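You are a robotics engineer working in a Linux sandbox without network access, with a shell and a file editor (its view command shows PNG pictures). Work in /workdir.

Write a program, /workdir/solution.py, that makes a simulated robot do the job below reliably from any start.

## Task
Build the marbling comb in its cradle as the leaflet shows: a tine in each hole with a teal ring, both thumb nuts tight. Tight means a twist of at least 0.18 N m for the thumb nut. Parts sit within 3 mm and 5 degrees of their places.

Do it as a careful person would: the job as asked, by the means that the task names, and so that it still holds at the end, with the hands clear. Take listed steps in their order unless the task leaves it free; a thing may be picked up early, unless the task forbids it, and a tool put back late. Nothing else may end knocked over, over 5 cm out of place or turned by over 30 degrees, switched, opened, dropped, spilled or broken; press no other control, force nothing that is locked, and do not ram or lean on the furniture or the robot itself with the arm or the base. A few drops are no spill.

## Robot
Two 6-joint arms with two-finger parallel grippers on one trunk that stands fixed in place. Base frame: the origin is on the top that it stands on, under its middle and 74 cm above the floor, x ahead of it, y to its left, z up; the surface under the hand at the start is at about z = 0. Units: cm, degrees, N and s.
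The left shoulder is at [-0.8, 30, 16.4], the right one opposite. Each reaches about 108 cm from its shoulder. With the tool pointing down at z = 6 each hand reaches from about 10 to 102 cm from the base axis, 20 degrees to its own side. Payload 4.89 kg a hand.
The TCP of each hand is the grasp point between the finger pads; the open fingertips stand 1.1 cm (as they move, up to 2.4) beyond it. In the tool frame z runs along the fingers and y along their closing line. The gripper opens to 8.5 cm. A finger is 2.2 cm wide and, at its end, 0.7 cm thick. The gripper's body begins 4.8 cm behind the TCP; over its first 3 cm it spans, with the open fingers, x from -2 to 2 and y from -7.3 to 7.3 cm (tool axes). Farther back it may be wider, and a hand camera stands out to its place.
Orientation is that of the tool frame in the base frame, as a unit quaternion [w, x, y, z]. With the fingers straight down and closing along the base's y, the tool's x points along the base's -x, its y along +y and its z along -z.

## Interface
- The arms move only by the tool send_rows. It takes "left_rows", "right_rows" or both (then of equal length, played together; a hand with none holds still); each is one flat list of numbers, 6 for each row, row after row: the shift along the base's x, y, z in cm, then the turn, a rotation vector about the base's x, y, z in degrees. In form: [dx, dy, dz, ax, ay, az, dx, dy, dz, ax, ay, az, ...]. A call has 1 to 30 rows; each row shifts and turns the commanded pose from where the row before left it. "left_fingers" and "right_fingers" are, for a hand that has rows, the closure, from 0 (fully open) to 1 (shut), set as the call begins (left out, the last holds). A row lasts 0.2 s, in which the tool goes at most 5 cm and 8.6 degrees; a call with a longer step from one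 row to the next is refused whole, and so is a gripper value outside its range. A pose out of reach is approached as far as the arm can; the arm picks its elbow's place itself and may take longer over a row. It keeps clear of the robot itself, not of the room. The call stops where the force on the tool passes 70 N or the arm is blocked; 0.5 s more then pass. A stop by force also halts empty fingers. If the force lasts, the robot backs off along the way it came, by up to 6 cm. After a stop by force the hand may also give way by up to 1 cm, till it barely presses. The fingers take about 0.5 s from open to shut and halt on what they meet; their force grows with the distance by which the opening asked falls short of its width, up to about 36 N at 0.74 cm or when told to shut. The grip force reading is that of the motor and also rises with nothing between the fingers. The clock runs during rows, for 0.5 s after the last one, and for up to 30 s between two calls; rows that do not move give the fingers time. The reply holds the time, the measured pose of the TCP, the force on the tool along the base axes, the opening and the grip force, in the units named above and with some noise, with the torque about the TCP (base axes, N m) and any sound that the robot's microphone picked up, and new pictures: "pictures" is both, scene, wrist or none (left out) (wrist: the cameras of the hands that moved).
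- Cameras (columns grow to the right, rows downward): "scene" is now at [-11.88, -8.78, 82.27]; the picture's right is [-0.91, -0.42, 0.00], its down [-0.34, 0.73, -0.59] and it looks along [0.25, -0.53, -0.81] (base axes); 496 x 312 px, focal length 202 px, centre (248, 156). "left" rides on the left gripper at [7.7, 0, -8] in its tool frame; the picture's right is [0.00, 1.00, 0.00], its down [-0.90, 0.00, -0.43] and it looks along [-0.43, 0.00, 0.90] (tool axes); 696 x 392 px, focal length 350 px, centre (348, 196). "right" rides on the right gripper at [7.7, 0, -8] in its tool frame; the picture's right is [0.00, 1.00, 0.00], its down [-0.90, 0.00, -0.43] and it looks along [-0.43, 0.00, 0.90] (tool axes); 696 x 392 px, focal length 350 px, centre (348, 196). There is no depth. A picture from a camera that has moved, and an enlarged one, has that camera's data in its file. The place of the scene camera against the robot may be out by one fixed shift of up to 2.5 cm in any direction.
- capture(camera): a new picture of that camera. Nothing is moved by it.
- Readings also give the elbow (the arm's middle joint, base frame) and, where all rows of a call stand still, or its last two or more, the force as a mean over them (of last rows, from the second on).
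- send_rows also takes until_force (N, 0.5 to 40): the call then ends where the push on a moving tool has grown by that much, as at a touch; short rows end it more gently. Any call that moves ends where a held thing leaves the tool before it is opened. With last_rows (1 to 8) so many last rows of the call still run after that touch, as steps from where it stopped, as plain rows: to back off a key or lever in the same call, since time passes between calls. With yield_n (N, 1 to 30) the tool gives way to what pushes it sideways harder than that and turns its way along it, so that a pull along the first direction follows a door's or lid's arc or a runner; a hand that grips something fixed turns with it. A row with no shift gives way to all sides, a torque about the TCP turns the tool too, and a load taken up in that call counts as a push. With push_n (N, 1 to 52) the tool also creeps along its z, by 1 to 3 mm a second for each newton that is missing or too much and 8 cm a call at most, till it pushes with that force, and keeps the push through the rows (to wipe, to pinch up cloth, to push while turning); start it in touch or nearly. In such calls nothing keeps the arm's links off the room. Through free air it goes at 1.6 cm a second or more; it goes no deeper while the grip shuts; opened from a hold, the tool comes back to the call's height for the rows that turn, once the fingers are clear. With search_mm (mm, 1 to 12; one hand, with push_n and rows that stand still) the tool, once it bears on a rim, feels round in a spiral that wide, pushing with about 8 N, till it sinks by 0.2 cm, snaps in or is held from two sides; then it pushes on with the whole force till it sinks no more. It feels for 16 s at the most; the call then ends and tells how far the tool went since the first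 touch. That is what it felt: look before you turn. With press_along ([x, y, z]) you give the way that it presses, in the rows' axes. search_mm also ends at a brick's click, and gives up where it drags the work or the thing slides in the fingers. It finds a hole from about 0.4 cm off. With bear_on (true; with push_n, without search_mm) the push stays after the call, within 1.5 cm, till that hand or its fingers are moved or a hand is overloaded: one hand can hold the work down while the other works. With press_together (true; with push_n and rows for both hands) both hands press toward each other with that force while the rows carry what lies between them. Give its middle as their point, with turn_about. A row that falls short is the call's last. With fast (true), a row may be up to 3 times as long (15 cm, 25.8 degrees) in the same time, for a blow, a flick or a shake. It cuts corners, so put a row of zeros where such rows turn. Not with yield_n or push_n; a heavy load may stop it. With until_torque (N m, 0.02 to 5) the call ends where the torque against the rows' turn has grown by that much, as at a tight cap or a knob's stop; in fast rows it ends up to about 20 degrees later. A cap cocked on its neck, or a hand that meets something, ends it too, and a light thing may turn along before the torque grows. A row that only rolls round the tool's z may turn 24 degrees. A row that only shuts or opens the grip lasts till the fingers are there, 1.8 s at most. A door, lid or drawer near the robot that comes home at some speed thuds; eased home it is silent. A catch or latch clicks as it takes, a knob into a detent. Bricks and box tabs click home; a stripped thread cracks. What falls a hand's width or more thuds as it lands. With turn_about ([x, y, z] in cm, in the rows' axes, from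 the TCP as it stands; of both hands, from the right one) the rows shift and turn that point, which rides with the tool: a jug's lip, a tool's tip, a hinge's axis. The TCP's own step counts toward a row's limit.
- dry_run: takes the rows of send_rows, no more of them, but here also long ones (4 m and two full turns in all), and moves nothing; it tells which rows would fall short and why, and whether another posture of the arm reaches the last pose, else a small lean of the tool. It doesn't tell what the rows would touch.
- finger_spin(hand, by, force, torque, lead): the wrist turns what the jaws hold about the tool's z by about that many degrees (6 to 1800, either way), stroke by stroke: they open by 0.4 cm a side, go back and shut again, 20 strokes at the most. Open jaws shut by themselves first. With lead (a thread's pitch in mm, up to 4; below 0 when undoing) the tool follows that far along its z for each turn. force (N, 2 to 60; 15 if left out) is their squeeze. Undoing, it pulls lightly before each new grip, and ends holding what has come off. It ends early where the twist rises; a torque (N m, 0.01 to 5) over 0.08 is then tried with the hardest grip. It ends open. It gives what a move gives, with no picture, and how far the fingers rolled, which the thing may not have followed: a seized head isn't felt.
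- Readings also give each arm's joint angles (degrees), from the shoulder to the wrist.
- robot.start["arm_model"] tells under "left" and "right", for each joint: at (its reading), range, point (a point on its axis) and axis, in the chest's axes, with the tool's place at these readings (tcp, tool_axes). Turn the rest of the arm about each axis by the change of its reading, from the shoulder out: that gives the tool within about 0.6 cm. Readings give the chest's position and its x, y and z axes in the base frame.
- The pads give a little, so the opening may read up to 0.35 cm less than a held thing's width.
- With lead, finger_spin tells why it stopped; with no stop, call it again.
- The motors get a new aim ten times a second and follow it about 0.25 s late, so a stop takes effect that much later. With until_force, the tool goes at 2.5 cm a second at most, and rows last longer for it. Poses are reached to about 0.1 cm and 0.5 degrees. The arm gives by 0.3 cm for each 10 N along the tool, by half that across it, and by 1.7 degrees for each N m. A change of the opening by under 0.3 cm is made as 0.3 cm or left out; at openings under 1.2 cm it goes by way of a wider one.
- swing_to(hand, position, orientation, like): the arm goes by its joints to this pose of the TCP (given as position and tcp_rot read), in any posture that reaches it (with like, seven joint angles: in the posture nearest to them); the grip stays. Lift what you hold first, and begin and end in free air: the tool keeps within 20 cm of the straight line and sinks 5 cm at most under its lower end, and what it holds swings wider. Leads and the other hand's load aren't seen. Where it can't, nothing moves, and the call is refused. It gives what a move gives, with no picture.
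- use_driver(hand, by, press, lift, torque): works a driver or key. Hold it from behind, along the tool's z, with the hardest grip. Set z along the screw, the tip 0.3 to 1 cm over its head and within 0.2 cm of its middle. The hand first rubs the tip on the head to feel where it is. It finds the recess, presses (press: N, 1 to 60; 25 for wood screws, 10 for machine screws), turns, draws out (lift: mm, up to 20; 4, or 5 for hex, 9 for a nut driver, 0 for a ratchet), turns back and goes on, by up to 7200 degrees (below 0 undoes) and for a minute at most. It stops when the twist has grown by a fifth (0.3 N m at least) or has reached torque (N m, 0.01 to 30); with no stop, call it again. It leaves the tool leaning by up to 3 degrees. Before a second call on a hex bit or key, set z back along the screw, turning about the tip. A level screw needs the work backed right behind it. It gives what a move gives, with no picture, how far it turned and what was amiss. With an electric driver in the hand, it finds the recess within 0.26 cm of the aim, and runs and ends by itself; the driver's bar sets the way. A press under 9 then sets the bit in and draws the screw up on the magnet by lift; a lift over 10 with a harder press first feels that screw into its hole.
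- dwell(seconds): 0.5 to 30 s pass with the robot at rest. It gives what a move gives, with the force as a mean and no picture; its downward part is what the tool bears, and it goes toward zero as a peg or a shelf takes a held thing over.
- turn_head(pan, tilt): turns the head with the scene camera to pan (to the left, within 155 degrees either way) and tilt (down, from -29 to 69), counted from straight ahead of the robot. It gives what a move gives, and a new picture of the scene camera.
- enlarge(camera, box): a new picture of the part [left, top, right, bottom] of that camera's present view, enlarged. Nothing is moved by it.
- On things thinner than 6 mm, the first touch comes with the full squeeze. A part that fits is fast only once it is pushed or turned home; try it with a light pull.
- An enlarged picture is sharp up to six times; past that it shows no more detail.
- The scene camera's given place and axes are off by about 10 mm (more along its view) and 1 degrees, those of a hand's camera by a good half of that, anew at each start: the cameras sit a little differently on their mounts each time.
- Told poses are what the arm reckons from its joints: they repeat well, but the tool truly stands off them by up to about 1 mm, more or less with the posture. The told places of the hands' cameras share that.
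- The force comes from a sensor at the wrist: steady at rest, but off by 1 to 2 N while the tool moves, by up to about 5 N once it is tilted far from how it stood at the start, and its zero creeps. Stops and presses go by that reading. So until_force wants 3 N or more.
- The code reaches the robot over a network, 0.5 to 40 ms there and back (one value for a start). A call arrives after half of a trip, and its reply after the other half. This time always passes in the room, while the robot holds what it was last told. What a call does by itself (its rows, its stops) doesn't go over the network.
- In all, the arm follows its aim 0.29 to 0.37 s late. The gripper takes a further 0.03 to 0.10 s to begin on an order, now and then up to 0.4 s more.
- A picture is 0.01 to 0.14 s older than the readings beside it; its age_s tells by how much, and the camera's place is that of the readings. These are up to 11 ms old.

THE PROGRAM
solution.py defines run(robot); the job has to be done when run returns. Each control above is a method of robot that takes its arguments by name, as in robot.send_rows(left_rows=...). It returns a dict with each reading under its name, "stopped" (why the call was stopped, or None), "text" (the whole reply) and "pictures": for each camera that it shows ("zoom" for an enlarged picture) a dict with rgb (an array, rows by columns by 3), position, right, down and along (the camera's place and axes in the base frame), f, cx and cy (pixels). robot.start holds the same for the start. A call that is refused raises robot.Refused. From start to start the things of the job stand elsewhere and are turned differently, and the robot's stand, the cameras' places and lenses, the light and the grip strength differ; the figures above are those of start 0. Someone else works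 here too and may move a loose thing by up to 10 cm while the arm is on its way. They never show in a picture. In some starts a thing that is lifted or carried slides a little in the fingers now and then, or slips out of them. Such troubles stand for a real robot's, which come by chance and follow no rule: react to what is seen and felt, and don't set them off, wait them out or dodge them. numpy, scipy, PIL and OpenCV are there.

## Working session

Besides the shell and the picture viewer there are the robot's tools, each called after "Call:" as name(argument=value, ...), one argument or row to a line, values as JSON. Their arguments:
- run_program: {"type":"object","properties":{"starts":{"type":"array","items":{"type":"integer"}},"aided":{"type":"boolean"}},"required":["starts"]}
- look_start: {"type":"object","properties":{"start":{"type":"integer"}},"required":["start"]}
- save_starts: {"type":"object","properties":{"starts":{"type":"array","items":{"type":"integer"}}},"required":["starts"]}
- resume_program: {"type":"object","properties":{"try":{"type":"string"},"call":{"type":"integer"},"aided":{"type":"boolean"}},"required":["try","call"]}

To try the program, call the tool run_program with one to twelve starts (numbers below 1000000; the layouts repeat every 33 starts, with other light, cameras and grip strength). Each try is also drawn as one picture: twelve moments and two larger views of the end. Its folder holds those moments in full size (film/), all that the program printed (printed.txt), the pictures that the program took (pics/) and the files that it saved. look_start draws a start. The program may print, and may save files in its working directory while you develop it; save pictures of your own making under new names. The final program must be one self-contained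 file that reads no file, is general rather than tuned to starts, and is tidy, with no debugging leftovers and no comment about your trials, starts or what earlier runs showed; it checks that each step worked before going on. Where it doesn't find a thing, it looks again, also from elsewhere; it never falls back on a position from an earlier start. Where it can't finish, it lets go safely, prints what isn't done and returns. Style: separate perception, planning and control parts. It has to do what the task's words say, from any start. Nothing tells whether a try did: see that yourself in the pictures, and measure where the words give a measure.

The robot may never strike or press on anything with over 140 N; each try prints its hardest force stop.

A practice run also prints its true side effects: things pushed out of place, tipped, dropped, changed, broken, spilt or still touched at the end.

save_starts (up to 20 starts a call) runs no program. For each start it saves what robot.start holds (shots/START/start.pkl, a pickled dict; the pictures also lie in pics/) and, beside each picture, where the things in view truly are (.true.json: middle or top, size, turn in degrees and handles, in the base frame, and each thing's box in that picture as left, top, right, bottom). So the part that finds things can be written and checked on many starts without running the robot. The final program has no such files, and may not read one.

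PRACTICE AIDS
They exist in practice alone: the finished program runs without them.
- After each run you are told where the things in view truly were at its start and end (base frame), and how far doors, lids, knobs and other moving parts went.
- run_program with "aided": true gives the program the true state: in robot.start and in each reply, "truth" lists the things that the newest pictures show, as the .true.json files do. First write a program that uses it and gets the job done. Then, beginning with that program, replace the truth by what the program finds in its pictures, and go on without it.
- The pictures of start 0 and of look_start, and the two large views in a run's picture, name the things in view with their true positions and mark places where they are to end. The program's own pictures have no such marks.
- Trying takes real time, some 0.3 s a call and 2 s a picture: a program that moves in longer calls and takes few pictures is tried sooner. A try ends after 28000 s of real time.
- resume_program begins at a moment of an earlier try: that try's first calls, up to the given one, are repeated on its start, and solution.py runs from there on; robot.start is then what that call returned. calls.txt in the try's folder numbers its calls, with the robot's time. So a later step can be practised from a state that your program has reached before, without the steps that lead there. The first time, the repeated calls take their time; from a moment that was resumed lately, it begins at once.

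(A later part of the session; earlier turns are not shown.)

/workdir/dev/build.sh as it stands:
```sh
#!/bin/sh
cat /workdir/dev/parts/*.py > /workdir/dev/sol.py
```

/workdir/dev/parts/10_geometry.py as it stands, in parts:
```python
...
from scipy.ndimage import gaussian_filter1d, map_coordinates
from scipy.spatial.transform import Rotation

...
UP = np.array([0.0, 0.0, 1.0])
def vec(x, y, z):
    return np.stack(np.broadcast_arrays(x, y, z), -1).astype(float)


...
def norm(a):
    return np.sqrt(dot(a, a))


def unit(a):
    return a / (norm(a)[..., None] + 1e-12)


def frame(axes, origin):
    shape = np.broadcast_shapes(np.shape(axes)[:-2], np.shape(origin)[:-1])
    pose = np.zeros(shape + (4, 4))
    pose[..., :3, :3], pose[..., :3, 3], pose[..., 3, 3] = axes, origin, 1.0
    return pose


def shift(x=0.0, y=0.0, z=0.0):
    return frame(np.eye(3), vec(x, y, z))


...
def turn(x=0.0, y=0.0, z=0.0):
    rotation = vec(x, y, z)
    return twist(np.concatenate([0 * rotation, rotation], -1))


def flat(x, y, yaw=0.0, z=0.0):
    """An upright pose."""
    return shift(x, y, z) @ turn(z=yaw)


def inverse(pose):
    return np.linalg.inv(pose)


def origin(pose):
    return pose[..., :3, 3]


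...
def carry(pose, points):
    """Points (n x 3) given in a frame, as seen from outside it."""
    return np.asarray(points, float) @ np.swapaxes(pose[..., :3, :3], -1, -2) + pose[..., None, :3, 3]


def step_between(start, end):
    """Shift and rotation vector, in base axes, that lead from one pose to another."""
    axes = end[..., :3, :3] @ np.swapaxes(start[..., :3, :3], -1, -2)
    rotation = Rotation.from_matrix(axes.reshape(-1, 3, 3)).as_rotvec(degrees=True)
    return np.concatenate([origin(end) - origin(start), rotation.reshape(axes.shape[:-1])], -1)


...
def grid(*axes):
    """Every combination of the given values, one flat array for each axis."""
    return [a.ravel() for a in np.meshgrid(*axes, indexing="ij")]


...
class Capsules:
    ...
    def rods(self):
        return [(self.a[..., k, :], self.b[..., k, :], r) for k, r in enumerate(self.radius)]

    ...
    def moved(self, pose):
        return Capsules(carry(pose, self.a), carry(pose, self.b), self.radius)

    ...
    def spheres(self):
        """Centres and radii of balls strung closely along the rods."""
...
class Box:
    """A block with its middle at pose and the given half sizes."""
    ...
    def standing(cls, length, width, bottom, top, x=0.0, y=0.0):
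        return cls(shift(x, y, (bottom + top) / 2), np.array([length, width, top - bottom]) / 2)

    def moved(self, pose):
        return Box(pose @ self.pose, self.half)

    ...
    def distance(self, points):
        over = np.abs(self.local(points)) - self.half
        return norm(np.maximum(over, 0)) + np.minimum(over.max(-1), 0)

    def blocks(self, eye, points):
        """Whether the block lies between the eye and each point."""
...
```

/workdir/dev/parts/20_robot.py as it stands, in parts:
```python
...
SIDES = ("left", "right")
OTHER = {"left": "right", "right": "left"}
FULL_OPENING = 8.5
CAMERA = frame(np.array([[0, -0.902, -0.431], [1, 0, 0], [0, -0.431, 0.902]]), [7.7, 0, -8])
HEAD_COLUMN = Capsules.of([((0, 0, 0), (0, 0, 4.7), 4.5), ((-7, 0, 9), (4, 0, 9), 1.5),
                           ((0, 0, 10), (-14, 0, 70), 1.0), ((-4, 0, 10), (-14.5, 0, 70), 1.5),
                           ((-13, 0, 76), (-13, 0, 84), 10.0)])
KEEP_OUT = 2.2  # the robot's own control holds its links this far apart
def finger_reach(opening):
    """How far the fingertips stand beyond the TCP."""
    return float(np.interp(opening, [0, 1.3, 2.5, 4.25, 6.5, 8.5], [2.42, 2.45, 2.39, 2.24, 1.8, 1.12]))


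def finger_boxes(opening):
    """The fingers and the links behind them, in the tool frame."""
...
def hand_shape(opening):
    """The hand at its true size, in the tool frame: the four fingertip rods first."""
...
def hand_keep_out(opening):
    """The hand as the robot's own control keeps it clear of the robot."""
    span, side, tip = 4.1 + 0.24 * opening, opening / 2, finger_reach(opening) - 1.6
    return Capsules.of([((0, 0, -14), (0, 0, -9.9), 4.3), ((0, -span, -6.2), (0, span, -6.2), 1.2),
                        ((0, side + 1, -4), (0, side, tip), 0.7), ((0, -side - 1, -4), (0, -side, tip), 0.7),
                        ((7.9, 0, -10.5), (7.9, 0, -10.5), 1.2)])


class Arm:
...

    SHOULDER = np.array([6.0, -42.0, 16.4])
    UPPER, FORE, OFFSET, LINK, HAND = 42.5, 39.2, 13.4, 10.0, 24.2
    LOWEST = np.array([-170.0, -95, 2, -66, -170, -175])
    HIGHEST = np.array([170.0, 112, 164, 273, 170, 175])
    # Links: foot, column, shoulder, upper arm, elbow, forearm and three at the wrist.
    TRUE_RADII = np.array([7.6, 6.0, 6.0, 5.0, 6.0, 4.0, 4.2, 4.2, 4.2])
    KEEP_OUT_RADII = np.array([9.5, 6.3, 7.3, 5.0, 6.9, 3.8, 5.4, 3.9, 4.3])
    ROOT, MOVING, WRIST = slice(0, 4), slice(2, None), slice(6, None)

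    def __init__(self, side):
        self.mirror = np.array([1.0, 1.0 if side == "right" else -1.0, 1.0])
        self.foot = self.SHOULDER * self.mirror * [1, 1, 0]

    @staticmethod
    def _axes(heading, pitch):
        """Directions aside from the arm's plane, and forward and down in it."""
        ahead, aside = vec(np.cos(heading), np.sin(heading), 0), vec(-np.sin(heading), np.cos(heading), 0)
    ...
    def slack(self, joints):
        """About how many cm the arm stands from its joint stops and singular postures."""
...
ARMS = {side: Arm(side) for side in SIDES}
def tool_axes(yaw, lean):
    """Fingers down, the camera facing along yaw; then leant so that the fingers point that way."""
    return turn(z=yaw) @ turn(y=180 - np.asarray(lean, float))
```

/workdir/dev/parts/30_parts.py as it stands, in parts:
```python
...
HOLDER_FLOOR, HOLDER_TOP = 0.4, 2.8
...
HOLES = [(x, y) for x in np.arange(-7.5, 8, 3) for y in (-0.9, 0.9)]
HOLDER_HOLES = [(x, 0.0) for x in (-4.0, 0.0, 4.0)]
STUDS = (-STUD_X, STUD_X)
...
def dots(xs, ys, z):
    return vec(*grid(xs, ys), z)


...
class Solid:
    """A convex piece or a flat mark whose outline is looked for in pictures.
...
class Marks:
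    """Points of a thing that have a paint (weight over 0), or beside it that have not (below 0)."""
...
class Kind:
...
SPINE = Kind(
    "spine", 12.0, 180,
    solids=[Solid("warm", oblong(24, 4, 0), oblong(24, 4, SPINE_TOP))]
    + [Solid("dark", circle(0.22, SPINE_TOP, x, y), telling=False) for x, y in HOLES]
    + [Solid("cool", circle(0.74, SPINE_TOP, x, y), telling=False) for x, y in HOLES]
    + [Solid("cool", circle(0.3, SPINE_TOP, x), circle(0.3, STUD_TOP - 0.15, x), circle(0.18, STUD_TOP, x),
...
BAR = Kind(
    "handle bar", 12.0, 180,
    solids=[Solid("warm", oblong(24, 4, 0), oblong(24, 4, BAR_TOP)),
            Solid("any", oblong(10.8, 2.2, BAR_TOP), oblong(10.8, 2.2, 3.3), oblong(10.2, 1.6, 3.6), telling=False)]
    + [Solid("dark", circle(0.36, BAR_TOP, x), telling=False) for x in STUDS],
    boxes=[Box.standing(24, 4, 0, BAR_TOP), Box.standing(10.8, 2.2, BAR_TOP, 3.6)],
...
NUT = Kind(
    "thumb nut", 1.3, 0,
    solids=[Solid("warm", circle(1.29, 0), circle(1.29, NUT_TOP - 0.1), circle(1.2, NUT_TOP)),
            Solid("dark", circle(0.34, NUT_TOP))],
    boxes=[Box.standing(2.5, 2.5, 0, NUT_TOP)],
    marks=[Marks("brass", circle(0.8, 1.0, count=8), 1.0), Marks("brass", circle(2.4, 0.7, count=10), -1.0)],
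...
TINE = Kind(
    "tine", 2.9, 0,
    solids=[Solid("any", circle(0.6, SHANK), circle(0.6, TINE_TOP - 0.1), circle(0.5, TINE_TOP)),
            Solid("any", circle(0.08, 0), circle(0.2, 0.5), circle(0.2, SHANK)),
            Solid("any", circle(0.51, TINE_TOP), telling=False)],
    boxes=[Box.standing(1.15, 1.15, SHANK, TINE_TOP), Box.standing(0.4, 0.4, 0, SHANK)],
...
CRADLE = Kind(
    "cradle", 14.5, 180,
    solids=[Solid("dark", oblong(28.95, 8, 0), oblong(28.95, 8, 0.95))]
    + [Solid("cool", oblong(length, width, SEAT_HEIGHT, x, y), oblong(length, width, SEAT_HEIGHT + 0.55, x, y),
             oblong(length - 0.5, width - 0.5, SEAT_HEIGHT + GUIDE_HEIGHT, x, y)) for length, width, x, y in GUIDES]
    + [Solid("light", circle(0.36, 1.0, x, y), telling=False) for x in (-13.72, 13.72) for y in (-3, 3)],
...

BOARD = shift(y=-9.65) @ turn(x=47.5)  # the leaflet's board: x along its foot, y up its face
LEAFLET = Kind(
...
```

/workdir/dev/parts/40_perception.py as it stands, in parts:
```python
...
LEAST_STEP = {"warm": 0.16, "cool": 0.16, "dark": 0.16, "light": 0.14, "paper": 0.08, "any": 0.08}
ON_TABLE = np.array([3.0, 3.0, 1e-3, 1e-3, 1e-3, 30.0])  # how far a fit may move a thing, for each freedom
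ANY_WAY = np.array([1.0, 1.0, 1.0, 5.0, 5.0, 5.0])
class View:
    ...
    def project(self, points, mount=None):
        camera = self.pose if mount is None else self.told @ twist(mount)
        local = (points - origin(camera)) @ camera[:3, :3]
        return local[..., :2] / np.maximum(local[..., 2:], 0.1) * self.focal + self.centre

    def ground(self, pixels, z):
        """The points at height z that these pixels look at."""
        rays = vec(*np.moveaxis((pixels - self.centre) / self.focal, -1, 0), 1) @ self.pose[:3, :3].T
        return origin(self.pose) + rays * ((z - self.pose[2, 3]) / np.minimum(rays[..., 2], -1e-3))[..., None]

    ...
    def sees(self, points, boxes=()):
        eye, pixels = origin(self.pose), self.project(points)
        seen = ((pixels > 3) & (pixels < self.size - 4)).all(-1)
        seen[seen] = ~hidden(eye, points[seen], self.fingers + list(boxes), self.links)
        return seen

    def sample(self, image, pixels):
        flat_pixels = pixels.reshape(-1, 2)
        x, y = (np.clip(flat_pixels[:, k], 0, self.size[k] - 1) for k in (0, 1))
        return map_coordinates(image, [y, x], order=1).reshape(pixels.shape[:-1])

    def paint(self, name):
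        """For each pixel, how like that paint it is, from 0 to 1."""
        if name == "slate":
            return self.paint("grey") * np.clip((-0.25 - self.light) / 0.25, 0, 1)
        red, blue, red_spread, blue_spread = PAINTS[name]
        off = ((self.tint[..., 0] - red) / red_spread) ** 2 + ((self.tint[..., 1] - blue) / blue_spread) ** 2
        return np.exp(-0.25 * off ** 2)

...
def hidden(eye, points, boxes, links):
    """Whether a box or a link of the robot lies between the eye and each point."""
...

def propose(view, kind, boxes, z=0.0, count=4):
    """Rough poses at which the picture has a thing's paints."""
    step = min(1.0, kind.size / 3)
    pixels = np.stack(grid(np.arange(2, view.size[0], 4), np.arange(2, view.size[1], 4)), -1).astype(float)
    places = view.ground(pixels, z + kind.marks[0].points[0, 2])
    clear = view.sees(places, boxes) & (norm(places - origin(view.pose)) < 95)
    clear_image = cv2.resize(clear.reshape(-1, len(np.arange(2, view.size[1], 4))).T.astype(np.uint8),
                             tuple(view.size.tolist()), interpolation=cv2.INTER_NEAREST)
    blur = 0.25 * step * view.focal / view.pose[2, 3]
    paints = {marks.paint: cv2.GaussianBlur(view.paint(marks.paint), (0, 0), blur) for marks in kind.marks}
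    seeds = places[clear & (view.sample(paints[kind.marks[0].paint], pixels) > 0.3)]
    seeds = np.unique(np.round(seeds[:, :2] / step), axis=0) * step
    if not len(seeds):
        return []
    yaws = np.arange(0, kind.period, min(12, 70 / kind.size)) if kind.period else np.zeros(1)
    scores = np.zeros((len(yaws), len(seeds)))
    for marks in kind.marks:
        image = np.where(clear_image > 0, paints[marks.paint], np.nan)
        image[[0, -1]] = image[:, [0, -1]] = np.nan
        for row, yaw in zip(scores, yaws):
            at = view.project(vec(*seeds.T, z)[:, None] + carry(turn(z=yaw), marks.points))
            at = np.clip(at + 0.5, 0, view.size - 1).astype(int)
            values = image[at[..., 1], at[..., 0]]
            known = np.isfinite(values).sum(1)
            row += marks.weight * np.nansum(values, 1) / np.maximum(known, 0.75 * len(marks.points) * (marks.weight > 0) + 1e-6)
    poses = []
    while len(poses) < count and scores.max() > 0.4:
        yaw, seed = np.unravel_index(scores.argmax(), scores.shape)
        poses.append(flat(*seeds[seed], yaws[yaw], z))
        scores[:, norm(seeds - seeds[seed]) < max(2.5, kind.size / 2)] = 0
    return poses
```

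View /workdir/pics/m.png

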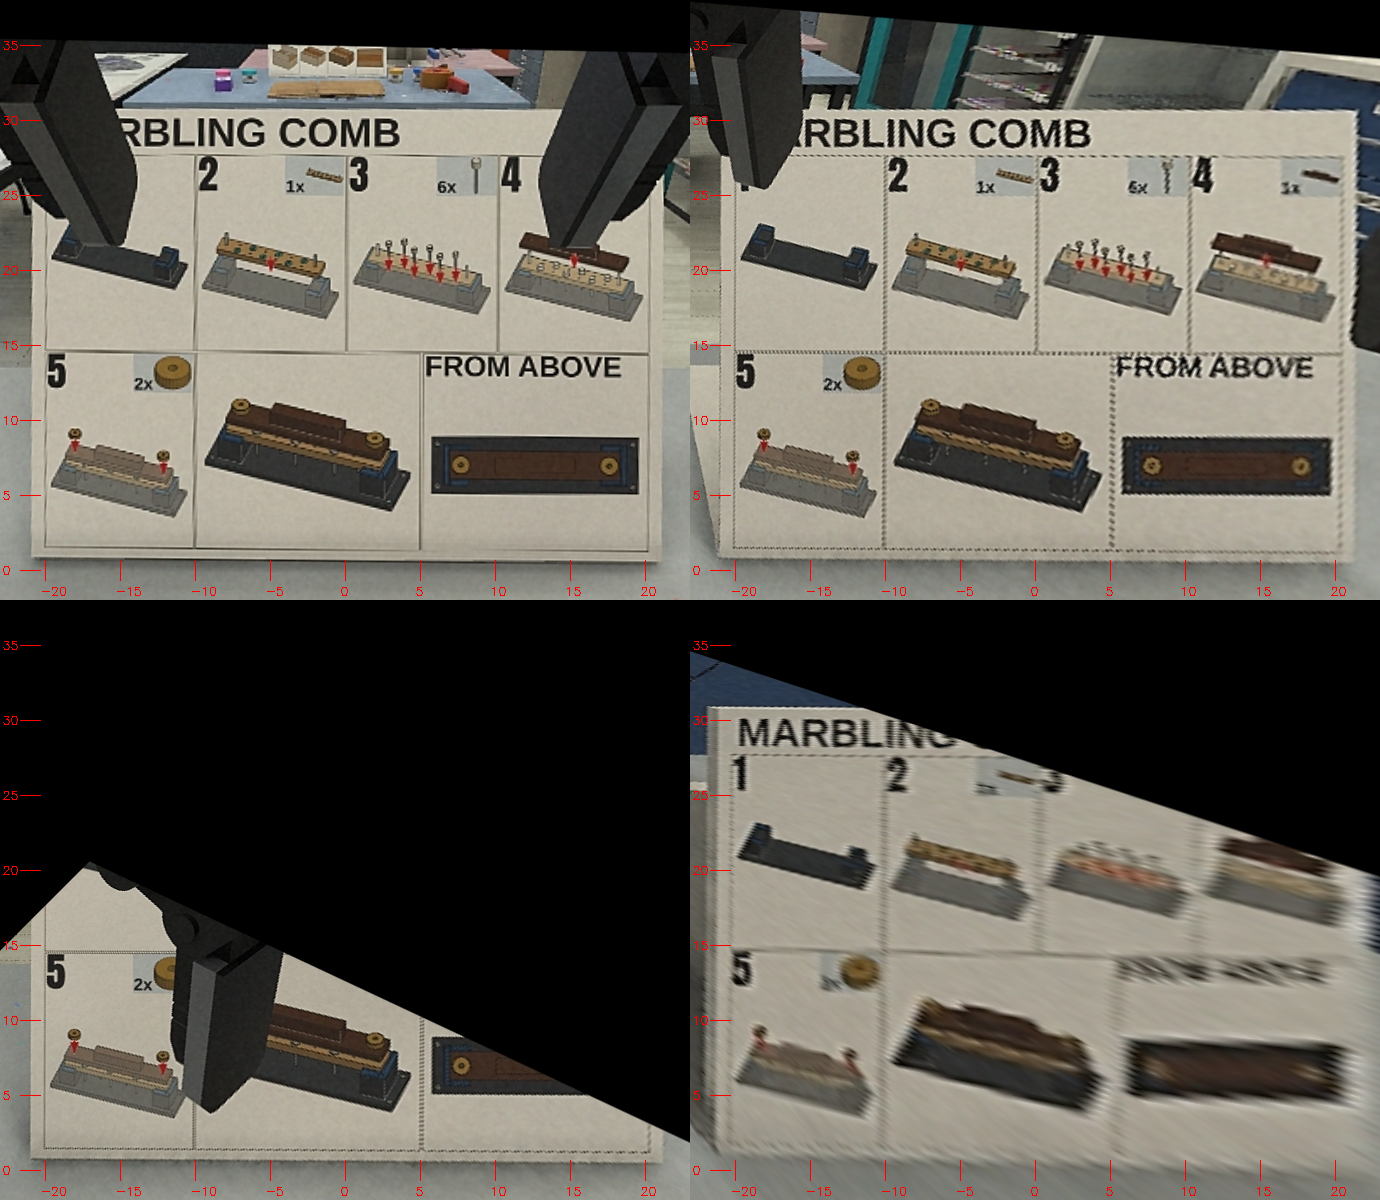

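```bash
cd /workdir/dev; python - <<'EOF'
p='parts/30_parts.py'; s=open(p).read()
s=s[:s.index('BOARD = shift')]+'''
def on_board(*points):
    """Points of the leaflet's page, from the middle of its foot."""
    return carry(BOARD, vec(*np.transpose(points), 0))


BOARD = shift(y=-9.9) @ turn(x=60)
LEAFLET = Kind(
    "leaflet", 21.0, 360,
    solids=[Solid("paper", on_board((-21, 0.7), (21, 0.7), (21, 30.7), (-21, 30.7)), telling=False),
            Solid("dark", on_board((5.8, 5.1), (19.6, 5.1), (19.6, 8.9), (5.8, 8.9))),
            Solid("dark", on_board((-9.4, 7), (2.8, 4), (4.3, 6.3), (3, 8.9), (-0.1, 10.2), (-4.8, 11.1), (-8, 10.6))),
            Solid("dark", on_board((-19.6, 20.6), (-11.5, 18.7), (-10.6, 20.3), (-11.4, 21.4), (-19, 22.8)),
                  telling=False)],
    boxes=[Box.standing(42, 30.7, -4, 0, y=15.35).moved(BOARD), Box.standing(42, 10.6, 0, 15, y=4.4)],
    marks=[Marks("ink", on_board((10, 7), (15, 7), (6.8, 7), (18.6, 7), (12.5, 5.9), (12.5, 8.1), (-7.5, 7.4), (-4, 6.7),
                                 (1.5, 5.4), (-2.5, 9.5), (-18.3, 21.2), (-15, 20.4), (-12, 20)), 1.0),
           Marks("ink", on_board((8, 3), (13, 3), (18, 3), (8, 11), (13, 11), (18, 11), (-7, 4), (-2, 3), (2, 12),
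                                 (-5, 13), (-11, 8), (-17, 17), (-12, 16.5), (-14, 24), (3, 16), (12, 16)), -1.0)])


@dataclass(eq=False)
class Thing:
    """Something on the table; it moves along with the thing that it sits in."""

    kind: Kind
    local: np.ndarray
    base: "Thing" = None

    @property
    def pose(self):
        return self.local if self.base is None else self.base.pose @ self.local

    def put(self, pose):
        self.local = pose if self.base is None else inverse(self.base.pose) @ pose

    def boxes(self):
        return [box.moved(self.pose) for box in self.kind.boxes]

    def middle(self):
        return origin(self.pose @ self.kind.boxes[0].pose)


@dataclass
class Seat:
    """A place for a part: in a base or, without one, on the table.  The part sinks into it by depth."""

    base: Thing
    local: np.ndarray
    depth: float = 0.0

    @property
    def pose(self):
        return self.local if self.base is None else self.base.pose @ self.local


def holder_seats(holder):
    return [Seat(holder, shift(x, y, HOLDER_FLOOR), HOLDER_TOP - HOLDER_FLOOR) for x, y in HOLDER_HOLES]


class World:
    """What is known to stand on the table."""

    def __init__(self):
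        self.things, self.surveyed = [], False

    def all(self, kind):
        return [thing for thing in self.things if thing.kind is kind]

    def boxes(self, but=()):
        return [box for thing in self.things if thing not in but for box in thing.boxes()]

    def occupant(self, seat):
        return next((thing for thing in self.things if thing.base is seat.base
                     and norm(origin(thing.local) - origin(seat.local)) < 1.0), None)


'''
open(p,'w').write(s)
p='parts/40_perception.py'; s=open(p).read()
s=s.replace('''        red, blue, red_spread''','''        if name == "ink":
            return np.clip((-0.25 - self.light) / 0.3, 0, 1)
        red, blue, red_spread''')
old=s[s.index('def propose'):]
new='''def propose(view, kind, boxes, z=0.0, count=4):
    """Rough poses at which the picture has a thing's paints."""
    step, anchor = min(1.0, kind.size / 3), kind.marks[0].points[0]
    columns, rows = (np.arange(2, size, 4) for size in view.size)
    pixels = np.stack(grid(columns, rows), -1).astype(float)
    places = view.ground(pixels, z + anchor[2])
    clear = view.sees(places, boxes) & (norm(places - origin(view.pose)) < SIGHT)
    clear_image = cv2.resize(clear.reshape(len(columns), -1).T.astype(np.uint8), tuple(view.size.tolist()),
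                             interpolation=cv2.INTER_NEAREST)
    blur = 0.25 * step * view.focal / view.pose[2, 3]
    paints = {marks.paint: cv2.GaussianBlur(view.paint(marks.paint), (0, 0), blur) for marks in kind.marks}
    seeds = places[clear & (view.sample(paints[kind.marks[0].paint], pixels) > 0.3)]
    seeds = vec(*(np.unique(np.round(seeds[:, :2] / step), axis=0) * step).T, z + anchor[2])
    yaws = np.arange(0, kind.period, np.clip(70 / kind.size, 5, 12)) if kind.period else np.zeros(1)
    scores = np.zeros((len(yaws), len(seeds)))
    for marks in kind.marks:
        image = np.where(clear_image > 0, paints[marks.paint], np.nan)
        image[[0, -1]] = image[:, [0, -1]] = np.nan
        least = 0.75 * len(marks.points) if marks.weight > 0 else 1
        for row, yaw in zip(scores, yaws):
            at = view.project(seeds[:, None] + carry(turn(z=yaw), marks.points - anchor))
            at = np.clip(at + 0.5, 0, view.size - 1).astype(int)
            values = image[at[..., 1], at[..., 0]]
            row += marks.weight * np.nansum(values, 1) / np.maximum(np.isfinite(values).sum(1), least)
    poses = []
    while len(poses) < count and scores.max(initial=0) > 0.4:
        yaw, seed = np.unravel_index(scores.argmax(), scores.shape)
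        poses.append(shift(*seeds[seed]) @ turn(z=yaws[yaw]) @ shift(*-anchor))
        scores[:, norm(seeds - seeds[seed]) < np.clip(kind.size / 2, 2.5, 6)] = 0
    return poses


'''
s=s.replace(old,new).replace("ON_TABLE = np","SIGHT = 90.0  # things are looked for up to this far from the camera\nON_TABLE = np")
open(p,'w').write(s)
EOF
cat > parts/50_planning.py <<'EOF'
# =============================================================================
# Planning
# =============================================================================

# Room is told in four figures: what the robot's own limits leave, the gap from the arm to the things,
# the gap from the held part to the things, and the height of hand and part over the travel floor.
CLOSE = np.array([0.0, 0.12, -np.inf, -np.inf])
TRAVEL = np.array([0.3, 2.0, 2.0, 0.0])
AMPLE = 6.0  # more room than this is not told apart
LOW_FLOOR, HIGH_FLOOR = 7.0, 29.0  # over the job's loose things, and over whatever else may stand about
SWING = np.array([1.0, 1.0, 0.7, 0.5, 0.45, 0.25])  # about how far the hand goes for a degree of each joint
TUCKED = np.array([[0, -15, 100, 85, 90, 0], [0, -40, 110, 70, 90, 0]], float)
LEANS = np.array([0, 12, -12, 22, -22, 32, -32, 42, -42], float)
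HOVER = 2.0  # a held part is aimed from this far over its seat
STOP_OVER_COST = 6.0


@dataclass
class Rig:
    """An arm as it is to move: its opening, and the part that it holds with its pose in the tool frame."""

    side: str
    opening: float
    kind: Kind = None
    held: np.ndarray = None


@dataclass
class Move:
    """One carry: which hand takes the part, how (the tool's pose in the part's frame), and where to."""

    cost: float
    side: str
    grip: np.ndarray
    seat: Seat


def grips(kind):
    """The tool's poses, in a part's frame, in which it can be held, and what each costs."""
    lean, offset = grid(LEANS, kind.hold.offsets)
    axes, slant = tool_axes(0, lean), np.radians(np.abs(lean))
    low_corner = np.interp(np.abs(lean), [0, 20, 45], [1.1, 0.6, 0.3])
    tips = vec(offset + np.sign(lean) * (1.1 * np.cos(slant) - low_corner), 0, kind.hold.lowest + 1.1 * np.sin(slant))
    poses = frame(axes[:, :3, :3], tips - finger_reach(kind.hold.width) * axes[:, :3, 2])
    return poses, (lean / np.where(lean < 0, 16, 25)) ** 2 + 0.3 * np.abs(offset)


def turns(kind):
    """The turns about its upright that leave a part as it is."""
    return turn(z=np.arange(0, 360, kind.period or 15))


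def swing(start, end):
    return norm((end - start) * SWING)


class Planner:
    """Chooses postures and routes from what is known of the robot and the table."""

    def __init__(self, body, world):
        self.body, self.world, self.rest = body, world, {}

    def room(self, rig, joints, idle=None):
        """The four figures of room for each posture; idle is the other arm's posture, if not the present one."""
        joints = np.asarray(joints, float)
        room = np.full(joints.shape[:-1] + (4,), -np.inf)
        arm, other = ARMS[rig.side], OTHER[rig.side]
        able = arm.slack(np.nan_to_num(joints)) > -1
        if not able.any():
            return room
        joints, idle = joints[able], self.body.joints(other) if idle is None else idle
        tool, links = arm.pose(joints), arm.links(joints, arm.KEEP_OUT_RADII)
        idle_tool, idle_opening = ARMS[other].pose(idle), self.body.opening(other)
        hand = hand_keep_out(rig.opening).moved(tool)
        rest_of_robot = (HEAD_COLUMN + ARMS[other].links(idle, arm.KEEP_OUT_RADII)
                         + hand_keep_out(idle_opening).moved(idle_tool))
        limits = [arm.slack(joints), (hand + links[arm.WRIST]).gaps(links[arm.ROOT]).min(-1) - KEEP_OUT,
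                  (hand + links[arm.MOVING]).gaps(rest_of_robot).min(-1) - KEEP_OUT]
        links = arm.links(joints, arm.TRUE_RADII)
        hand = hand_shape(rig.opening).moved(tool)
        limits.append(self.gap(links[arm.SHOULDERS]) - 0.2)
        arm_gap, load_gap, height = self.gap(hand + links[arm.OUTER]), np.full(len(joints), AMPLE), self.height(hand)
        if rig.kind:
            load = rig.kind.hold.rods.moved(tool @ rig.held)
            robot = links[arm.ROOT] + ARMS[other].links(idle, arm.TRUE_RADII) + HEAD_COLUMN
            limits.append(load.gaps(robot + hand_shape(idle_opening).moved(idle_tool)).min(-1) - 1.0)
            load_gap, height = self.gap(load), np.minimum(height, self.height(load))
        room[able] = np.stack([np.min(limits, 0), arm_gap, load_gap, height], -1)
        return room

    def gap(self, rods):
        """The least gap from the rods to the table and the things on it."""
        centres, radii = rods.spheres()
        gaps = np.minimum(centres[..., 2] - radii, AMPLE)
        for thing in self.world.things:
            near = norm(centres - thing.middle()) < radii + 1.3 * thing.kind.size + AMPLE
            points, sizes = centres[near], np.broadcast_to(radii, near.shape)[near]
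            if len(points):
                gaps[near] = np.min([gaps[near]] + [box.distance(points) - sizes for box in thing.boxes()], 0)
        return gaps.min(-1)

    def height(self, rods):
        """How far the rods stay over the travel floor, which is low only round the job's things."""
        ends, radii = np.concatenate([rods.a, rods.b], -2), np.tile(rods.radius, 2)
        away = np.full(ends.shape[:-1], np.inf)
        for thing in self.world.things if self.world.surveyed else ():
            if thing.kind is not LEAFLET:
                away = np.minimum(away, norm((ends - thing.middle())[..., :2]) - thing.kind.size)
        return (ends[..., 2] - radii - np.interp(away, [16, 30], [LOW_FLOOR, HIGH_FLOOR])).min(-1)

    # ---- routes ----

    def route(self, rig, goal):
        """Postures that lead from the present one to the goal in straight legs of the joints, or None."""
        arm = ARMS[rig.side]
        ends = np.stack([self.body.joints(rig.side), goal])
        ends_room = np.maximum(self.room(rig, ends), -20)

        def passable(joints):
            easing = ends_room - 0.1 + 0.12 * swing(joints[:, None], ends)[..., None]
            return (self.room(rig, joints) >= np.minimum(easing.min(1), TRAVEL)).all(-1)

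        def leg_is_free(start, end):
            return passable(np.linspace(start, end, int(swing(start, end) / 1.5) + 3)[1:-1]).all()

        if leg_is_free(*ends):
            return [goal]
        line = arm.pose(np.linspace(*ends, 5))
        outward = unit((origin(line) - arm.foot) * [1, 1, 0])
        stops = [arm.joints(shift(*(out * outward + up * UP).T) @ line)
                 for out, up in ((0, 4), (0, 10), (0, 22), (7, 4), (12, 12), (-10, 10), (-20, 22))]
        headings = np.concatenate([ends[:, 0], np.arange(ends[:, 0].min() - 30, ends[:, 0].max() + 31, 30)])
        heading, posture, roll = grid(headings, range(len(TUCKED)), ends[:, 5])
        stops.append(TUCKED[posture] + np.outer(heading, np.eye(6)[0]) + np.outer(roll, np.eye(6)[5]))
        stops = np.concatenate(stops)
        stops = np.concatenate([ends, stops[(self.room(rig, stops) >= TRAVEL).all(-1)]])
        lengths, checked = swing(stops[:, None], stops) + 8, set()
        lengths[0, 1] = 0
        for _ in range(250):
            before, way = dijkstra(lengths, indices=0, return_predecessors=True)[1], [1]
            if before[1] < 0:
                break
            while way[0]:
                way.insert(0, before[way[0]])
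            for leg in zip(way, way[1:]):
                if leg not in checked and not leg_is_free(*stops[list(leg)]):
                    lengths[leg] = 0
                    break
                checked.add(leg)
            else:
                return list(stops[way[1:]])
        return None

    def choose_rests(self):
        """For each arm, the folded posture in which it is least in the other one's way."""
        places = np.concatenate([carry(self.world.all(CRADLE)[0].pose, dots([-10, -5, 0, 5, 10], [0], 12))]
                                + [[thing.middle() + 6 * UP] for thing in self.world.things if thing.kind.hold])
        place, yaw, lean = grid(range(len(places)), np.arange(0, 360, 45), (0, 25))
        for side, arm in ARMS.items():
            working = ARMS[OTHER[side]]
            joints = working.joints(shift(*places[place].T) @ tool_axes(yaw, lean))
            joints = joints[working.slack(np.nan_to_num(joints)) > 0]
            busy = (working.links(joints, arm.KEEP_OUT_RADII)[arm.MOVING]
                    + hand_keep_out(4).moved(working.pose(joints)))
            rests = TUCKED[0] + np.outer(np.arange(-165, 166, 15), np.eye(6)[0])
            rests = rests[(self.room(Rig(side, FULL_OPENING), rests, TUCKED[0] - [90, 0, 0, 0, 0, 0]) >= TRAVEL).all(-1)]
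            gaps = [np.minimum(busy.gaps(arm.links(rest, arm.KEEP_OUT_RADII)
                                         + hand_keep_out(4).moved(arm.pose(rest))).min(-1), 6).sum() for rest in rests]
            self.rest[side] = rests[np.argmax(np.array(gaps) / max(len(joints), 1) - 0.002 * np.abs(rests[:, 0]))]

    # ---- viewpoints ----

    def viewpoints(self, sides, points, weights, distance, unlike=()):
        """Hands and postures whose camera sees the most of the weighted points, the best first.

        Postures in which the tool is turned like one of the unlike poses count less.
        """
        aims, left = [], weights.copy()
        while len(aims) < 10 and left.max() > 0.05 * weights.max():
            aims.append(points[left.argmax()])
            left[norm(points - aims[-1]) < 0.3 * distance] = 0
        aims.append(np.average(points, axis=0, weights=weights))
        aim, yaw, slope = grid(range(len(aims)), np.arange(0, 360, 30), (0, 18, 36))
        axes = (tool_axes(yaw, slope - 25.5) @ CAMERA)[:, :3, :3]
        tools = frame(axes, np.array(aims)[aim] - distance * axes[:, :, 2]) @ inverse(CAMERA)
        choices = []
        for side in sides:
            arm, other = ARMS[side], OTHER[side]
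            joints = arm.joints(tools)
            rig = Rig(side, self.body.opening(side))
            fine = (self.room(rig, joints) >= TRAVEL + [0.7, 0.5, 0, 0]).all(-1)
            joints, poses = joints[fine], tools[fine]
            in_tool = carry(inverse(poses), points)
            x, y, z = np.moveaxis(carry(inverse(CAMERA), in_tool), -1, 0)
            seen = (np.abs(x) < 0.88 * z) & (np.abs(y) < 0.48 * z) & (norm(vec(x, y, z)) < 1.5 * distance)
            for box in finger_boxes(rig.opening):
                seen &= ~box.blocks(origin(CAMERA), in_tool)
            worth = 1 / (1 + swing(self.body.joints(side), joints) / 400)
            for pose in unlike:
                worth = worth * np.clip(norm(step_between(pose, poses)[:, 3:]) / 110, 0.05, 1)
            idle = (HEAD_COLUMN + ARMS[other].links(self.body.joints(other), arm.TRUE_RADII)
                    + hand_shape(self.body.opening(other))[8:].moved(self.body.pose(other)))
            leaflets = [box for thing in self.world.all(LEAFLET) for box in thing.boxes()]
            for k in np.argsort(-(seen @ weights) * worth)[:50]:
                links = idle + arm.links(joints[k], arm.TRUE_RADII)[arm.ROOT]
                clear = ~hidden(origin(poses[k] @ CAMERA), points[seen[k]], leaflets, links)
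                choices.append((weights[seen[k]] @ clear * worth[k], side, joints[k]))
        return [choice[1:] for choice in sorted(choices, key=lambda choice: -choice[0]) if choice[0] > 0]

    # ---- carries ----

    def strain(self, side, kind, tools, held, rise):
        """What it costs to bring the tool to each pose from rise above it; infinite where it cannot be done."""
        arm, idle = ARMS[side], self.rest[OTHER[side]]
        joints = np.stack([arm.joints(shift(z=height) @ tools) for height in (0, rise)])
        room = self.room(Rig(side, kind.hold.opening), joints, idle)
        fine = (room >= CLOSE).all((0, -1)) & (swing(*np.nan_to_num(joints)) < 40)
        held = np.broadcast_to(held, tools.shape)[fine]
        room[1, fine, 0] = self.room(Rig(side, kind.hold.opening, kind, held), joints[1, fine], idle)[:, 0]
        limits, gap = np.moveaxis(room.min(0)[..., :2], -1, 0)
        cost = 3 * np.clip(1 - limits / 2, 0, 1) ** 2 + 2 * np.clip(1 - gap / 0.6, 0, 1) ** 2
        return np.where(fine & (limits >= 0), cost, np.inf)

    def ways(self, side, kind, pose, rise):
        """What it costs to hold a part at that pose, for each of its grips and turns."""
        holds, _ = grips(kind)
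        return self.strain(side, kind, pose @ turns(kind) @ holds[:, None], inverse(holds)[:, None], rise)

    def moves(self, part, seat, sides=SIDES):
        """The carries that take the part straight to the seat, the best first."""
        kind, moves = part.kind, []
        holds, costs = grips(kind)
        for side in sides:
            takes = self.ways(side, kind, part.pose, lift_for(part))
            if np.isfinite(takes).any():
                tools = part.pose @ turns(kind) @ holds[:, None]
                takes += np.nan_to_num(swing(self.body.joints(side), ARMS[side].joints(tools))) / 250
                totals = takes + (costs + self.ways(side, kind, seat.pose, seat.depth + HOVER).min(1))[:, None]
                moves += [Move(totals[g, t], side, turns(kind)[t] @ holds[g], seat)
                          for g, t in np.argwhere(np.isfinite(totals))]
        return sorted(moves, key=lambda move: move.cost)

    def puts(self, rig, seat):
        """The poses that the held part can take in the seat, the best first."""
        poses = seat.pose @ turns(rig.kind)
        tools, rise = poses @ inverse(rig.held), seat.depth + HOVER
        costs = self.strain(rig.side, rig.kind, tools, rig.held, rise)
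        costs += np.nan_to_num(swing(self.body.joints(rig.side), ARMS[rig.side].joints(shift(z=rise) @ tools))) / 250
        return [poses[k] for k in np.argsort(costs) if np.isfinite(costs[k])]


def lift_for(part):
    """How far a part has to be raised to be clear of where it sits."""
    return max(LOW_FLOOR + 0.5 - part.pose[2, 3], 3.0 if part.base is None else part.kind.hold.lowest + 1.5)


EOF
python - <<'EOF'
p='/workdir/dev/parts/10_geometry.py'; s=open(p).read()
s=s.replace("from scipy.spatial.transform","from scipy.sparse.csgraph import dijkstra\nfrom scipy.spatial.transform"); open(p,'w').write(s)
p='/workdir/dev/parts/20_robot.py'; s=open(p).read()
s=s.replace("    ROOT, MOVING, WRIST = slice(0, 4), slice(2, None), slice(6, None)\n","    ROOT, MOVING, WRIST, SHOULDERS, OUTER = slice(0, 4), slice(2, None), slice(6, None), slice(2, 4), slice(4, None)\n"); open(p,'w').write(s)
EOF
sh build.sh; cat > t6.py <<'EOF'
from plib import *
import time
class B:
    q=dict(left=np.array([0,-15,100,85,90,0.]),right=np.array([-40,-15,100,85,90,0.]))
    def joints(s,side): return s.q[side]
    def opening(s,side): return 4.
    def pose(s,side): return ARMS[side].pose(s.q[side])
for cy in(-36,-41,-46):
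    w=World(); c=Thing(CRADLE,flat(20.5,cy,90)); sp=Thing(SPINE,shift(z=4.8),c); w.things=[c,sp,Thing(LEAFLET,flat(52,-35,-90)),Thing(NUT,flat(30,-10)),Thing(NUT,flat(30,-70))]; w.surveyed=True
    p=Planner(B(),w); t=time.time(); p.choose_rests(); print(cy,p.rest,time.time()-t); print(LEANS)
    for side in SIDES:
        for x,y in HOLES[::2]+HOLES[1::2]:
            t=time.time(); r=p.ways(side,TINE,sp.pose@shift(x,y,1.4-4.8),6.8)
            print(side,origin(sp.pose@shift(x,y,0))[:2],np.round(r.min(1),1),np.isfinite(r).sum(1),round(time.time()-t,2))
        w.things.remove(sp); print(side,'spine',np.round(p.ways(side,SPINE,sp.pose,3).min(1),1)[::3]); w.things.append(sp)
        print(side,'bar',np.round(p.ways(side,BAR,sp.pose@shift(z=2.4),4.4).min(1),1)[::3])
        w.things.append(Thing(BAR,shift(z=2.4),sp))
        for x in STUDS: r=p.ways(side,NUT,sp.pose@shift(x,0,3.6),2.6); print(side,'nut',x,np.round(r.min(1),1),np.isfinite(r).sum(1))
        w.things.pop()
EOF
python t6.py
```

```text
-36 {'left': array([  0., -15., 100.,  85.,  90.,   0.]), 'right': array([120., -15., 100.,  85.,  90.,   0.])} 0.06880974769592285
[  0.  12. -12.  22. -22.  32. -32.  42. -42.]
left [ 21.4 -43.5] [inf inf inf inf inf inf inf inf inf] [0 0 0 0 0 0 0 0 0] 0.03
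left [ 21.4 -40.5] [inf inf inf inf inf inf inf inf inf] [0 0 0 0 0 0 0 0 0] 0.03
left [ 21.4 -37.5] [inf inf inf inf inf inf inf inf inf] [0 0 0 0 0 0 0 0 0] 0.03
left [ 21.4 -34.5] [inf inf inf inf inf inf inf inf inf] [0 0 0 0 0 0 0 0 0] 0.03
left [ 21.4 -31.5] [inf inf inf inf inf inf inf inf inf] [0 0 0 0 0 0 0 0 0] 0.04
left [ 21.4 -28.5] [inf inf inf inf inf inf inf inf inf] [0 0 0 0 0 0 0 0 0] 0.04
left [ 19.6 -43.5] [inf inf inf inf inf inf inf inf inf] [0 0 0 0 0 0 0 0 0] 0.02
left [ 19.6 -40.5] [inf inf inf inf inf inf inf inf inf] [0 0 0 0 0 0 0 0 0] 0.03
left [ 19.6 -37.5] [inf inf inf inf inf inf inf inf inf] [0 0 0 0 0 0 0 0 0] 0.03
left [ 19.6 -34.5] [inf inf inf inf inf inf inf inf inf] [0 0 0 0 0 0 0 0 0] 0.03
left [ 19.6 -31.5] [inf inf inf inf inf inf inf inf inf] [0 0 0 0 0 0 0 0 0] 0.04
left [ 19.6 -28.5] [inf inf inf inf inf inf inf inf inf] [0 0 0 0 0 0 0 0 0] 0.04
left spine [0.6 0.5 0.5 0.4 0.4 0.2 0.2 0.2 0.2]
left bar [0.2 0.  0.  0.  0.  0.  0.  0.  0. ]
left nut -10.4 [inf 1.9 1.9 0.2 0.2 0.2 0.2 0.2 0.2] [0 5 5 5 5 5 5 5 5]
left nut 10.4 [0.3 0.1 0.1 0.1 0.1 0.1 0.1 0.1 0.1] [24 23 24 23 24 19 23 17 19]
right [ 21.4 -43.5] [inf inf inf inf inf inf inf inf inf] [0 0 0 0 0 0 0 0 0] 0.03
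right [ 21.4 -40.5] [inf inf inf inf inf inf inf inf inf] [0 0 0 0 0 0 0 0 0] 0.03
right [ 21.4 -37.5] [inf inf inf inf inf inf inf inf inf] [0 0 0 0 0 0 0 0 0] 0.03
right [ 21.4 -34.5] [inf inf inf inf inf inf inf inf inf] [0 0 0 0 0 0 0 0 0] 0.03
right [ 21.4 -31.5] [inf inf inf inf inf inf inf inf inf] [0 0 0 0 0 0 0 0 0] 0.03
right [ 21.4 -28.5] [inf inf inf inf inf inf inf inf inf] [0 0 0 0 0 0 0 0 0] 0.03
right [ 19.6 -43.5] [inf inf inf inf inf inf inf inf inf] [0 0 0 0 0 0 0 0 0] 0.02
right [ 19.6 -40.5] [inf inf inf inf inf inf inf inf inf] [0 0 0 0 0 0 0 0 0] 0.02
right [ 19.6 -37.5] [inf inf inf inf inf inf inf inf inf] [0 0 0 0 0 0 0 0 0] 0.03
right [ 19.6 -34.5] [inf inf inf inf inf inf inf inf inf] [0 0 0 0 0 0 0 0 0] 0.03
right [ 19.6 -31.5] [inf inf inf inf inf inf inf inf inf] [0 0 0 0 0 0 0 0 0] 0.03
right [ 19.6 -28.5] [inf inf inf inf inf inf inf inf inf] [0 0 0 0 0 0 0 0 0] 0.03
right spine [inf inf inf inf inf 0.4 0.4 0.2 0.2]
right bar [inf inf inf inf inf 0.1 0.1 0.  0. ]
right nut -10.4 [inf inf inf 2.1 2.1 0.2 0.2 0.2 0.2] [0 0 0 2 2 5 5 7 7]
right nut 10.4 [0.4 0.1 0.1 0.1 0.1 0.1 0.1 0.1 0.1] [23 14 17 11 13 11 13 11 13]
-41 {'left': array([  0., -15., 100.,  85.,  90.,   0.]), 'right': array([120., -15., 100.,  85.,  90.,   0.])} 0.05588221549987793
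[  0.  12. -12.  22. -22.  32. -32.  42. -42.]
left [ 21.4 -48.5] [inf inf inf inf inf inf inf inf inf] [0 0 0 0 0 0 0 0 0] 0.02
left [ 21.4 -45.5] [inf inf inf inf inf inf inf inf inf] [0 0 0 0 0 0 0 0 0] 0.02
left [ 21.4 -42.5] [inf inf inf inf inf inf inf inf inf] [0 0 0 0 0 0 0 0 0] 0.02
left [ 21.4 -39.5] [inf inf inf inf inf inf inf inf inf] [0 0 0 0 0 0 0 0 0] 0.03
left [ 21.4 -36.5] [inf inf inf inf inf inf inf inf inf] [0 0 0 0 0 0 0 0 0] 0.03
left [ 21.4 -33.5] [inf inf inf inf inf inf inf inf inf] [0 0 0 0 0 0 0 0 0] 0.03
left [ 19.6 -48.5] [inf inf inf inf inf inf inf inf inf] [0 0 0 0 0 0 0 0 0] 0.02
left [ 19.6 -45.5] [inf inf inf inf inf inf inf inf inf] [0 0 0 0 0 0 0 0 0] 0.02
left [ 19.6 -42.5] [inf inf inf inf inf inf inf inf inf] [0 0 0 0 0 0 0 0 0] 0.02
left [ 19.6 -39.5] [inf inf inf inf inf inf inf inf inf] [0 0 0 0 0 0 0 0 0] 0.03
left [ 19.6 -36.5] [inf inf inf inf inf inf inf inf inf] [0 0 0 0 0 0 0 0 0] 0.03
left [ 19.6 -33.5] [inf inf inf inf inf inf inf inf inf] [0 0 0 0 0 0 0 0 0] 0.03
left spine [inf inf inf inf inf inf inf inf inf]
left bar [inf 2.9 2.9 1.9 1.9 0.8 0.8 0.1 0.1]
left nut -10.4 [inf inf inf 0.9 0.9 0.2 0.2 0.2 0.2] [0 0 0 3 3 4 4 4 5]
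left nut 10.4 [0.3 0.1 0.1 0.1 0.1 0.1 0.1 0.1 0.1] [24 21 24 18 22 16 17 14 14]
right [ 21.4 -48.5] [inf inf inf inf inf inf inf inf inf] [0 0 0 0 0 0 0 0 0] 0.03
right [ 21.4 -45.5] [inf inf inf inf inf inf inf inf inf] [0 0 0 0 0 0 0 0 0] 0.03
right [ 21.4 -42.5] [inf inf inf inf inf inf inf inf inf] [0 0 0 0 0 0 0 0 0] 0.03
right [ 21.4 -39.5] [inf inf inf inf inf inf inf inf inf] [0 0 0 0 0 0 0 0 0] 0.03
right [ 21.4 -36.5] [inf inf inf inf inf inf inf inf inf] [0 0 0 0 0 0 0 0 0] 0.03
right [ 21.4 -33.5] [inf inf inf inf inf inf inf inf inf] [0 0 0 0 0 0 0 0 0] 0.03
right [ 19.6 -48.5] [inf inf inf inf inf inf inf inf inf] [0 0 0 0 0 0 0 0 0] 0.03
right [ 19.6 -45.5] [inf inf inf inf inf inf inf inf inf] [0 0 0 0 0 0 0 0 0] 0.02
right [ 19.6 -42.5] [inf inf inf inf inf inf inf inf inf] [0 0 0 0 0 0 0 0 0] 0.02
right [ 19.6 -39.5] [inf inf inf inf inf inf inf inf inf] [0 0 0 0 0 0 0 0 0] 0.02
right [ 19.6 -36.5] [inf inf inf inf inf inf inf inf inf] [0 0 0 0 0 0 0 0 0] 0.02
right [ 19.6 -33.5] [inf inf inf inf inf inf inf inf inf] [0 0 0 0 0 0 0 0 0] 0.03
right spine [inf inf inf inf inf inf inf inf inf]
right bar [inf inf inf inf inf inf inf 2.7 2.7]
right nut -10.4 [inf inf inf 0.8 0.8 0.2 0.2 0.2 0.2] [0 0 0 3 3 6 6 7 7]
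right nut 10.4 [inf 0.3 0.3 0.1 0.1 0.1 0.1 0.1 0.1] [ 0  9 10 10 11 10 12  9 11]
-46 {'left': array([  0., -15., 100.,  85.,  90.,   0.]), 'right': array([120., -15., 100.,  85.,  90.,   0.])} 0.05242180824279785
[  0.  12. -12.  22. -22.  32. -32.  42. -42.]
left [ 21.4 -53.5] [inf inf inf inf inf inf inf inf inf] [0 0 0 0 0 0 0 0 0] 0.01
left [ 21.4 -50.5] [inf inf inf inf inf inf inf inf inf] [0 0 0 0 0 0 0 0 0] 0.01
left [ 21.4 -47.5] [inf inf inf inf inf inf inf inf inf] [0 0 0 0 0 0 0 0 0] 0.02
left [ 21.4 -44.5] [inf inf inf inf inf inf inf inf inf] [0 0 0 0 0 0 0 0 0] 0.02
left [ 21.4 -41.5] [inf inf inf inf inf inf inf inf inf] [0 0 0 0 0 0 0 0 0] 0.03
left [ 21.4 -38.5] [inf inf inf inf inf inf inf inf inf] [0 0 0 0 0 0 0 0 0] 0.03
left [ 19.6 -53.5] [inf inf inf inf inf inf inf inf inf] [0 0 0 0 0 0 0 0 0] 0.01
left [ 19.6 -50.5] [inf inf inf inf inf inf inf inf inf] [0 0 0 0 0 0 0 0 0] 0.01
left [ 19.6 -47.5] [inf inf inf inf inf inf inf inf inf] [0 0 0 0 0 0 0 0 0] 0.02
left [ 19.6 -44.5] [inf inf inf inf inf inf inf inf inf] [0 0 0 0 0 0 0 0 0] 0.02
left [ 19.6 -41.5] [inf inf inf inf inf inf inf inf inf] [0 0 0 0 0 0 0 0 0] 0.03
left [ 19.6 -38.5] [inf inf inf inf inf inf inf inf inf] [0 0 0 0 0 0 0 0 0] 0.03
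left spine [inf inf inf inf inf inf inf inf inf]
left bar [inf inf inf inf inf inf inf inf inf]
left nut -10.4 [inf inf inf inf inf 0.9 0.9 0.2 0.2] [0 0 0 0 0 2 2 3 3]
left nut 10.4 [0.3 0.1 0.1 0.1 0.1 0.1 0.1 0.1 0.1] [20 17 20 15 14 11 10 11 10]
right [ 21.4 -53.5] [inf inf inf inf inf inf inf inf inf] [0 0 0 0 0 0 0 0 0] 0.03
right [ 21.4 -50.5] [inf inf inf inf inf inf inf inf inf] [0 0 0 0 0 0 0 0 0] 0.03
right [ 21.4 -47.5] [inf inf inf inf inf inf inf inf inf] [0 0 0 0 0 0 0 0 0] 0.03
right [ 21.4 -44.5] [inf inf inf inf inf inf inf inf inf] [0 0 0 0 0 0 0 0 0] 0.03
right [ 21.4 -41.5] [inf inf inf inf inf inf inf inf inf] [0 0 0 0 0 0 0 0 0] 0.03
right [ 21.4 -38.5] [inf inf inf inf inf inf inf inf inf] [0 0 0 0 0 0 0 0 0] 0.03
right [ 19.6 -53.5] [inf inf inf inf inf inf inf inf inf] [0 0 0 0 0 0 0 0 0] 0.03
right [ 19.6 -50.5] [inf inf inf inf inf inf inf inf inf] [0 0 0 0 0 0 0 0 0] 0.03
right [ 19.6 -47.5] [inf inf inf inf inf inf inf inf inf] [0 0 0 0 0 0 0 0 0] 0.03
right [ 19.6 -44.5] [inf inf inf inf inf inf inf inf inf] [0 0 0 0 0 0 0 0 0] 0.02
right [ 19.6 -41.5] [inf inf inf inf inf inf inf inf inf] [0 0 0 0 0 0 0 0 0] 0.02
right [ 19.6 -38.5] [inf inf inf inf inf inf inf inf inf] [0 0 0 0 0 0 0 0 0] 0.02
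right spine [inf inf inf inf inf inf inf inf inf]
right bar [inf inf inf inf inf inf inf inf inf]
right nut -10.4 [inf 1.9 1.9 0.9 0.9 0.2 0.2 0.2 0.2] [0 7 7 8 8 9 9 8 8]
right nut 10.4 [inf inf inf 0.2 0.2 0.1 0.1 0.1 0.1] [ 0  0  0  8  8  9  9  9 10]
```

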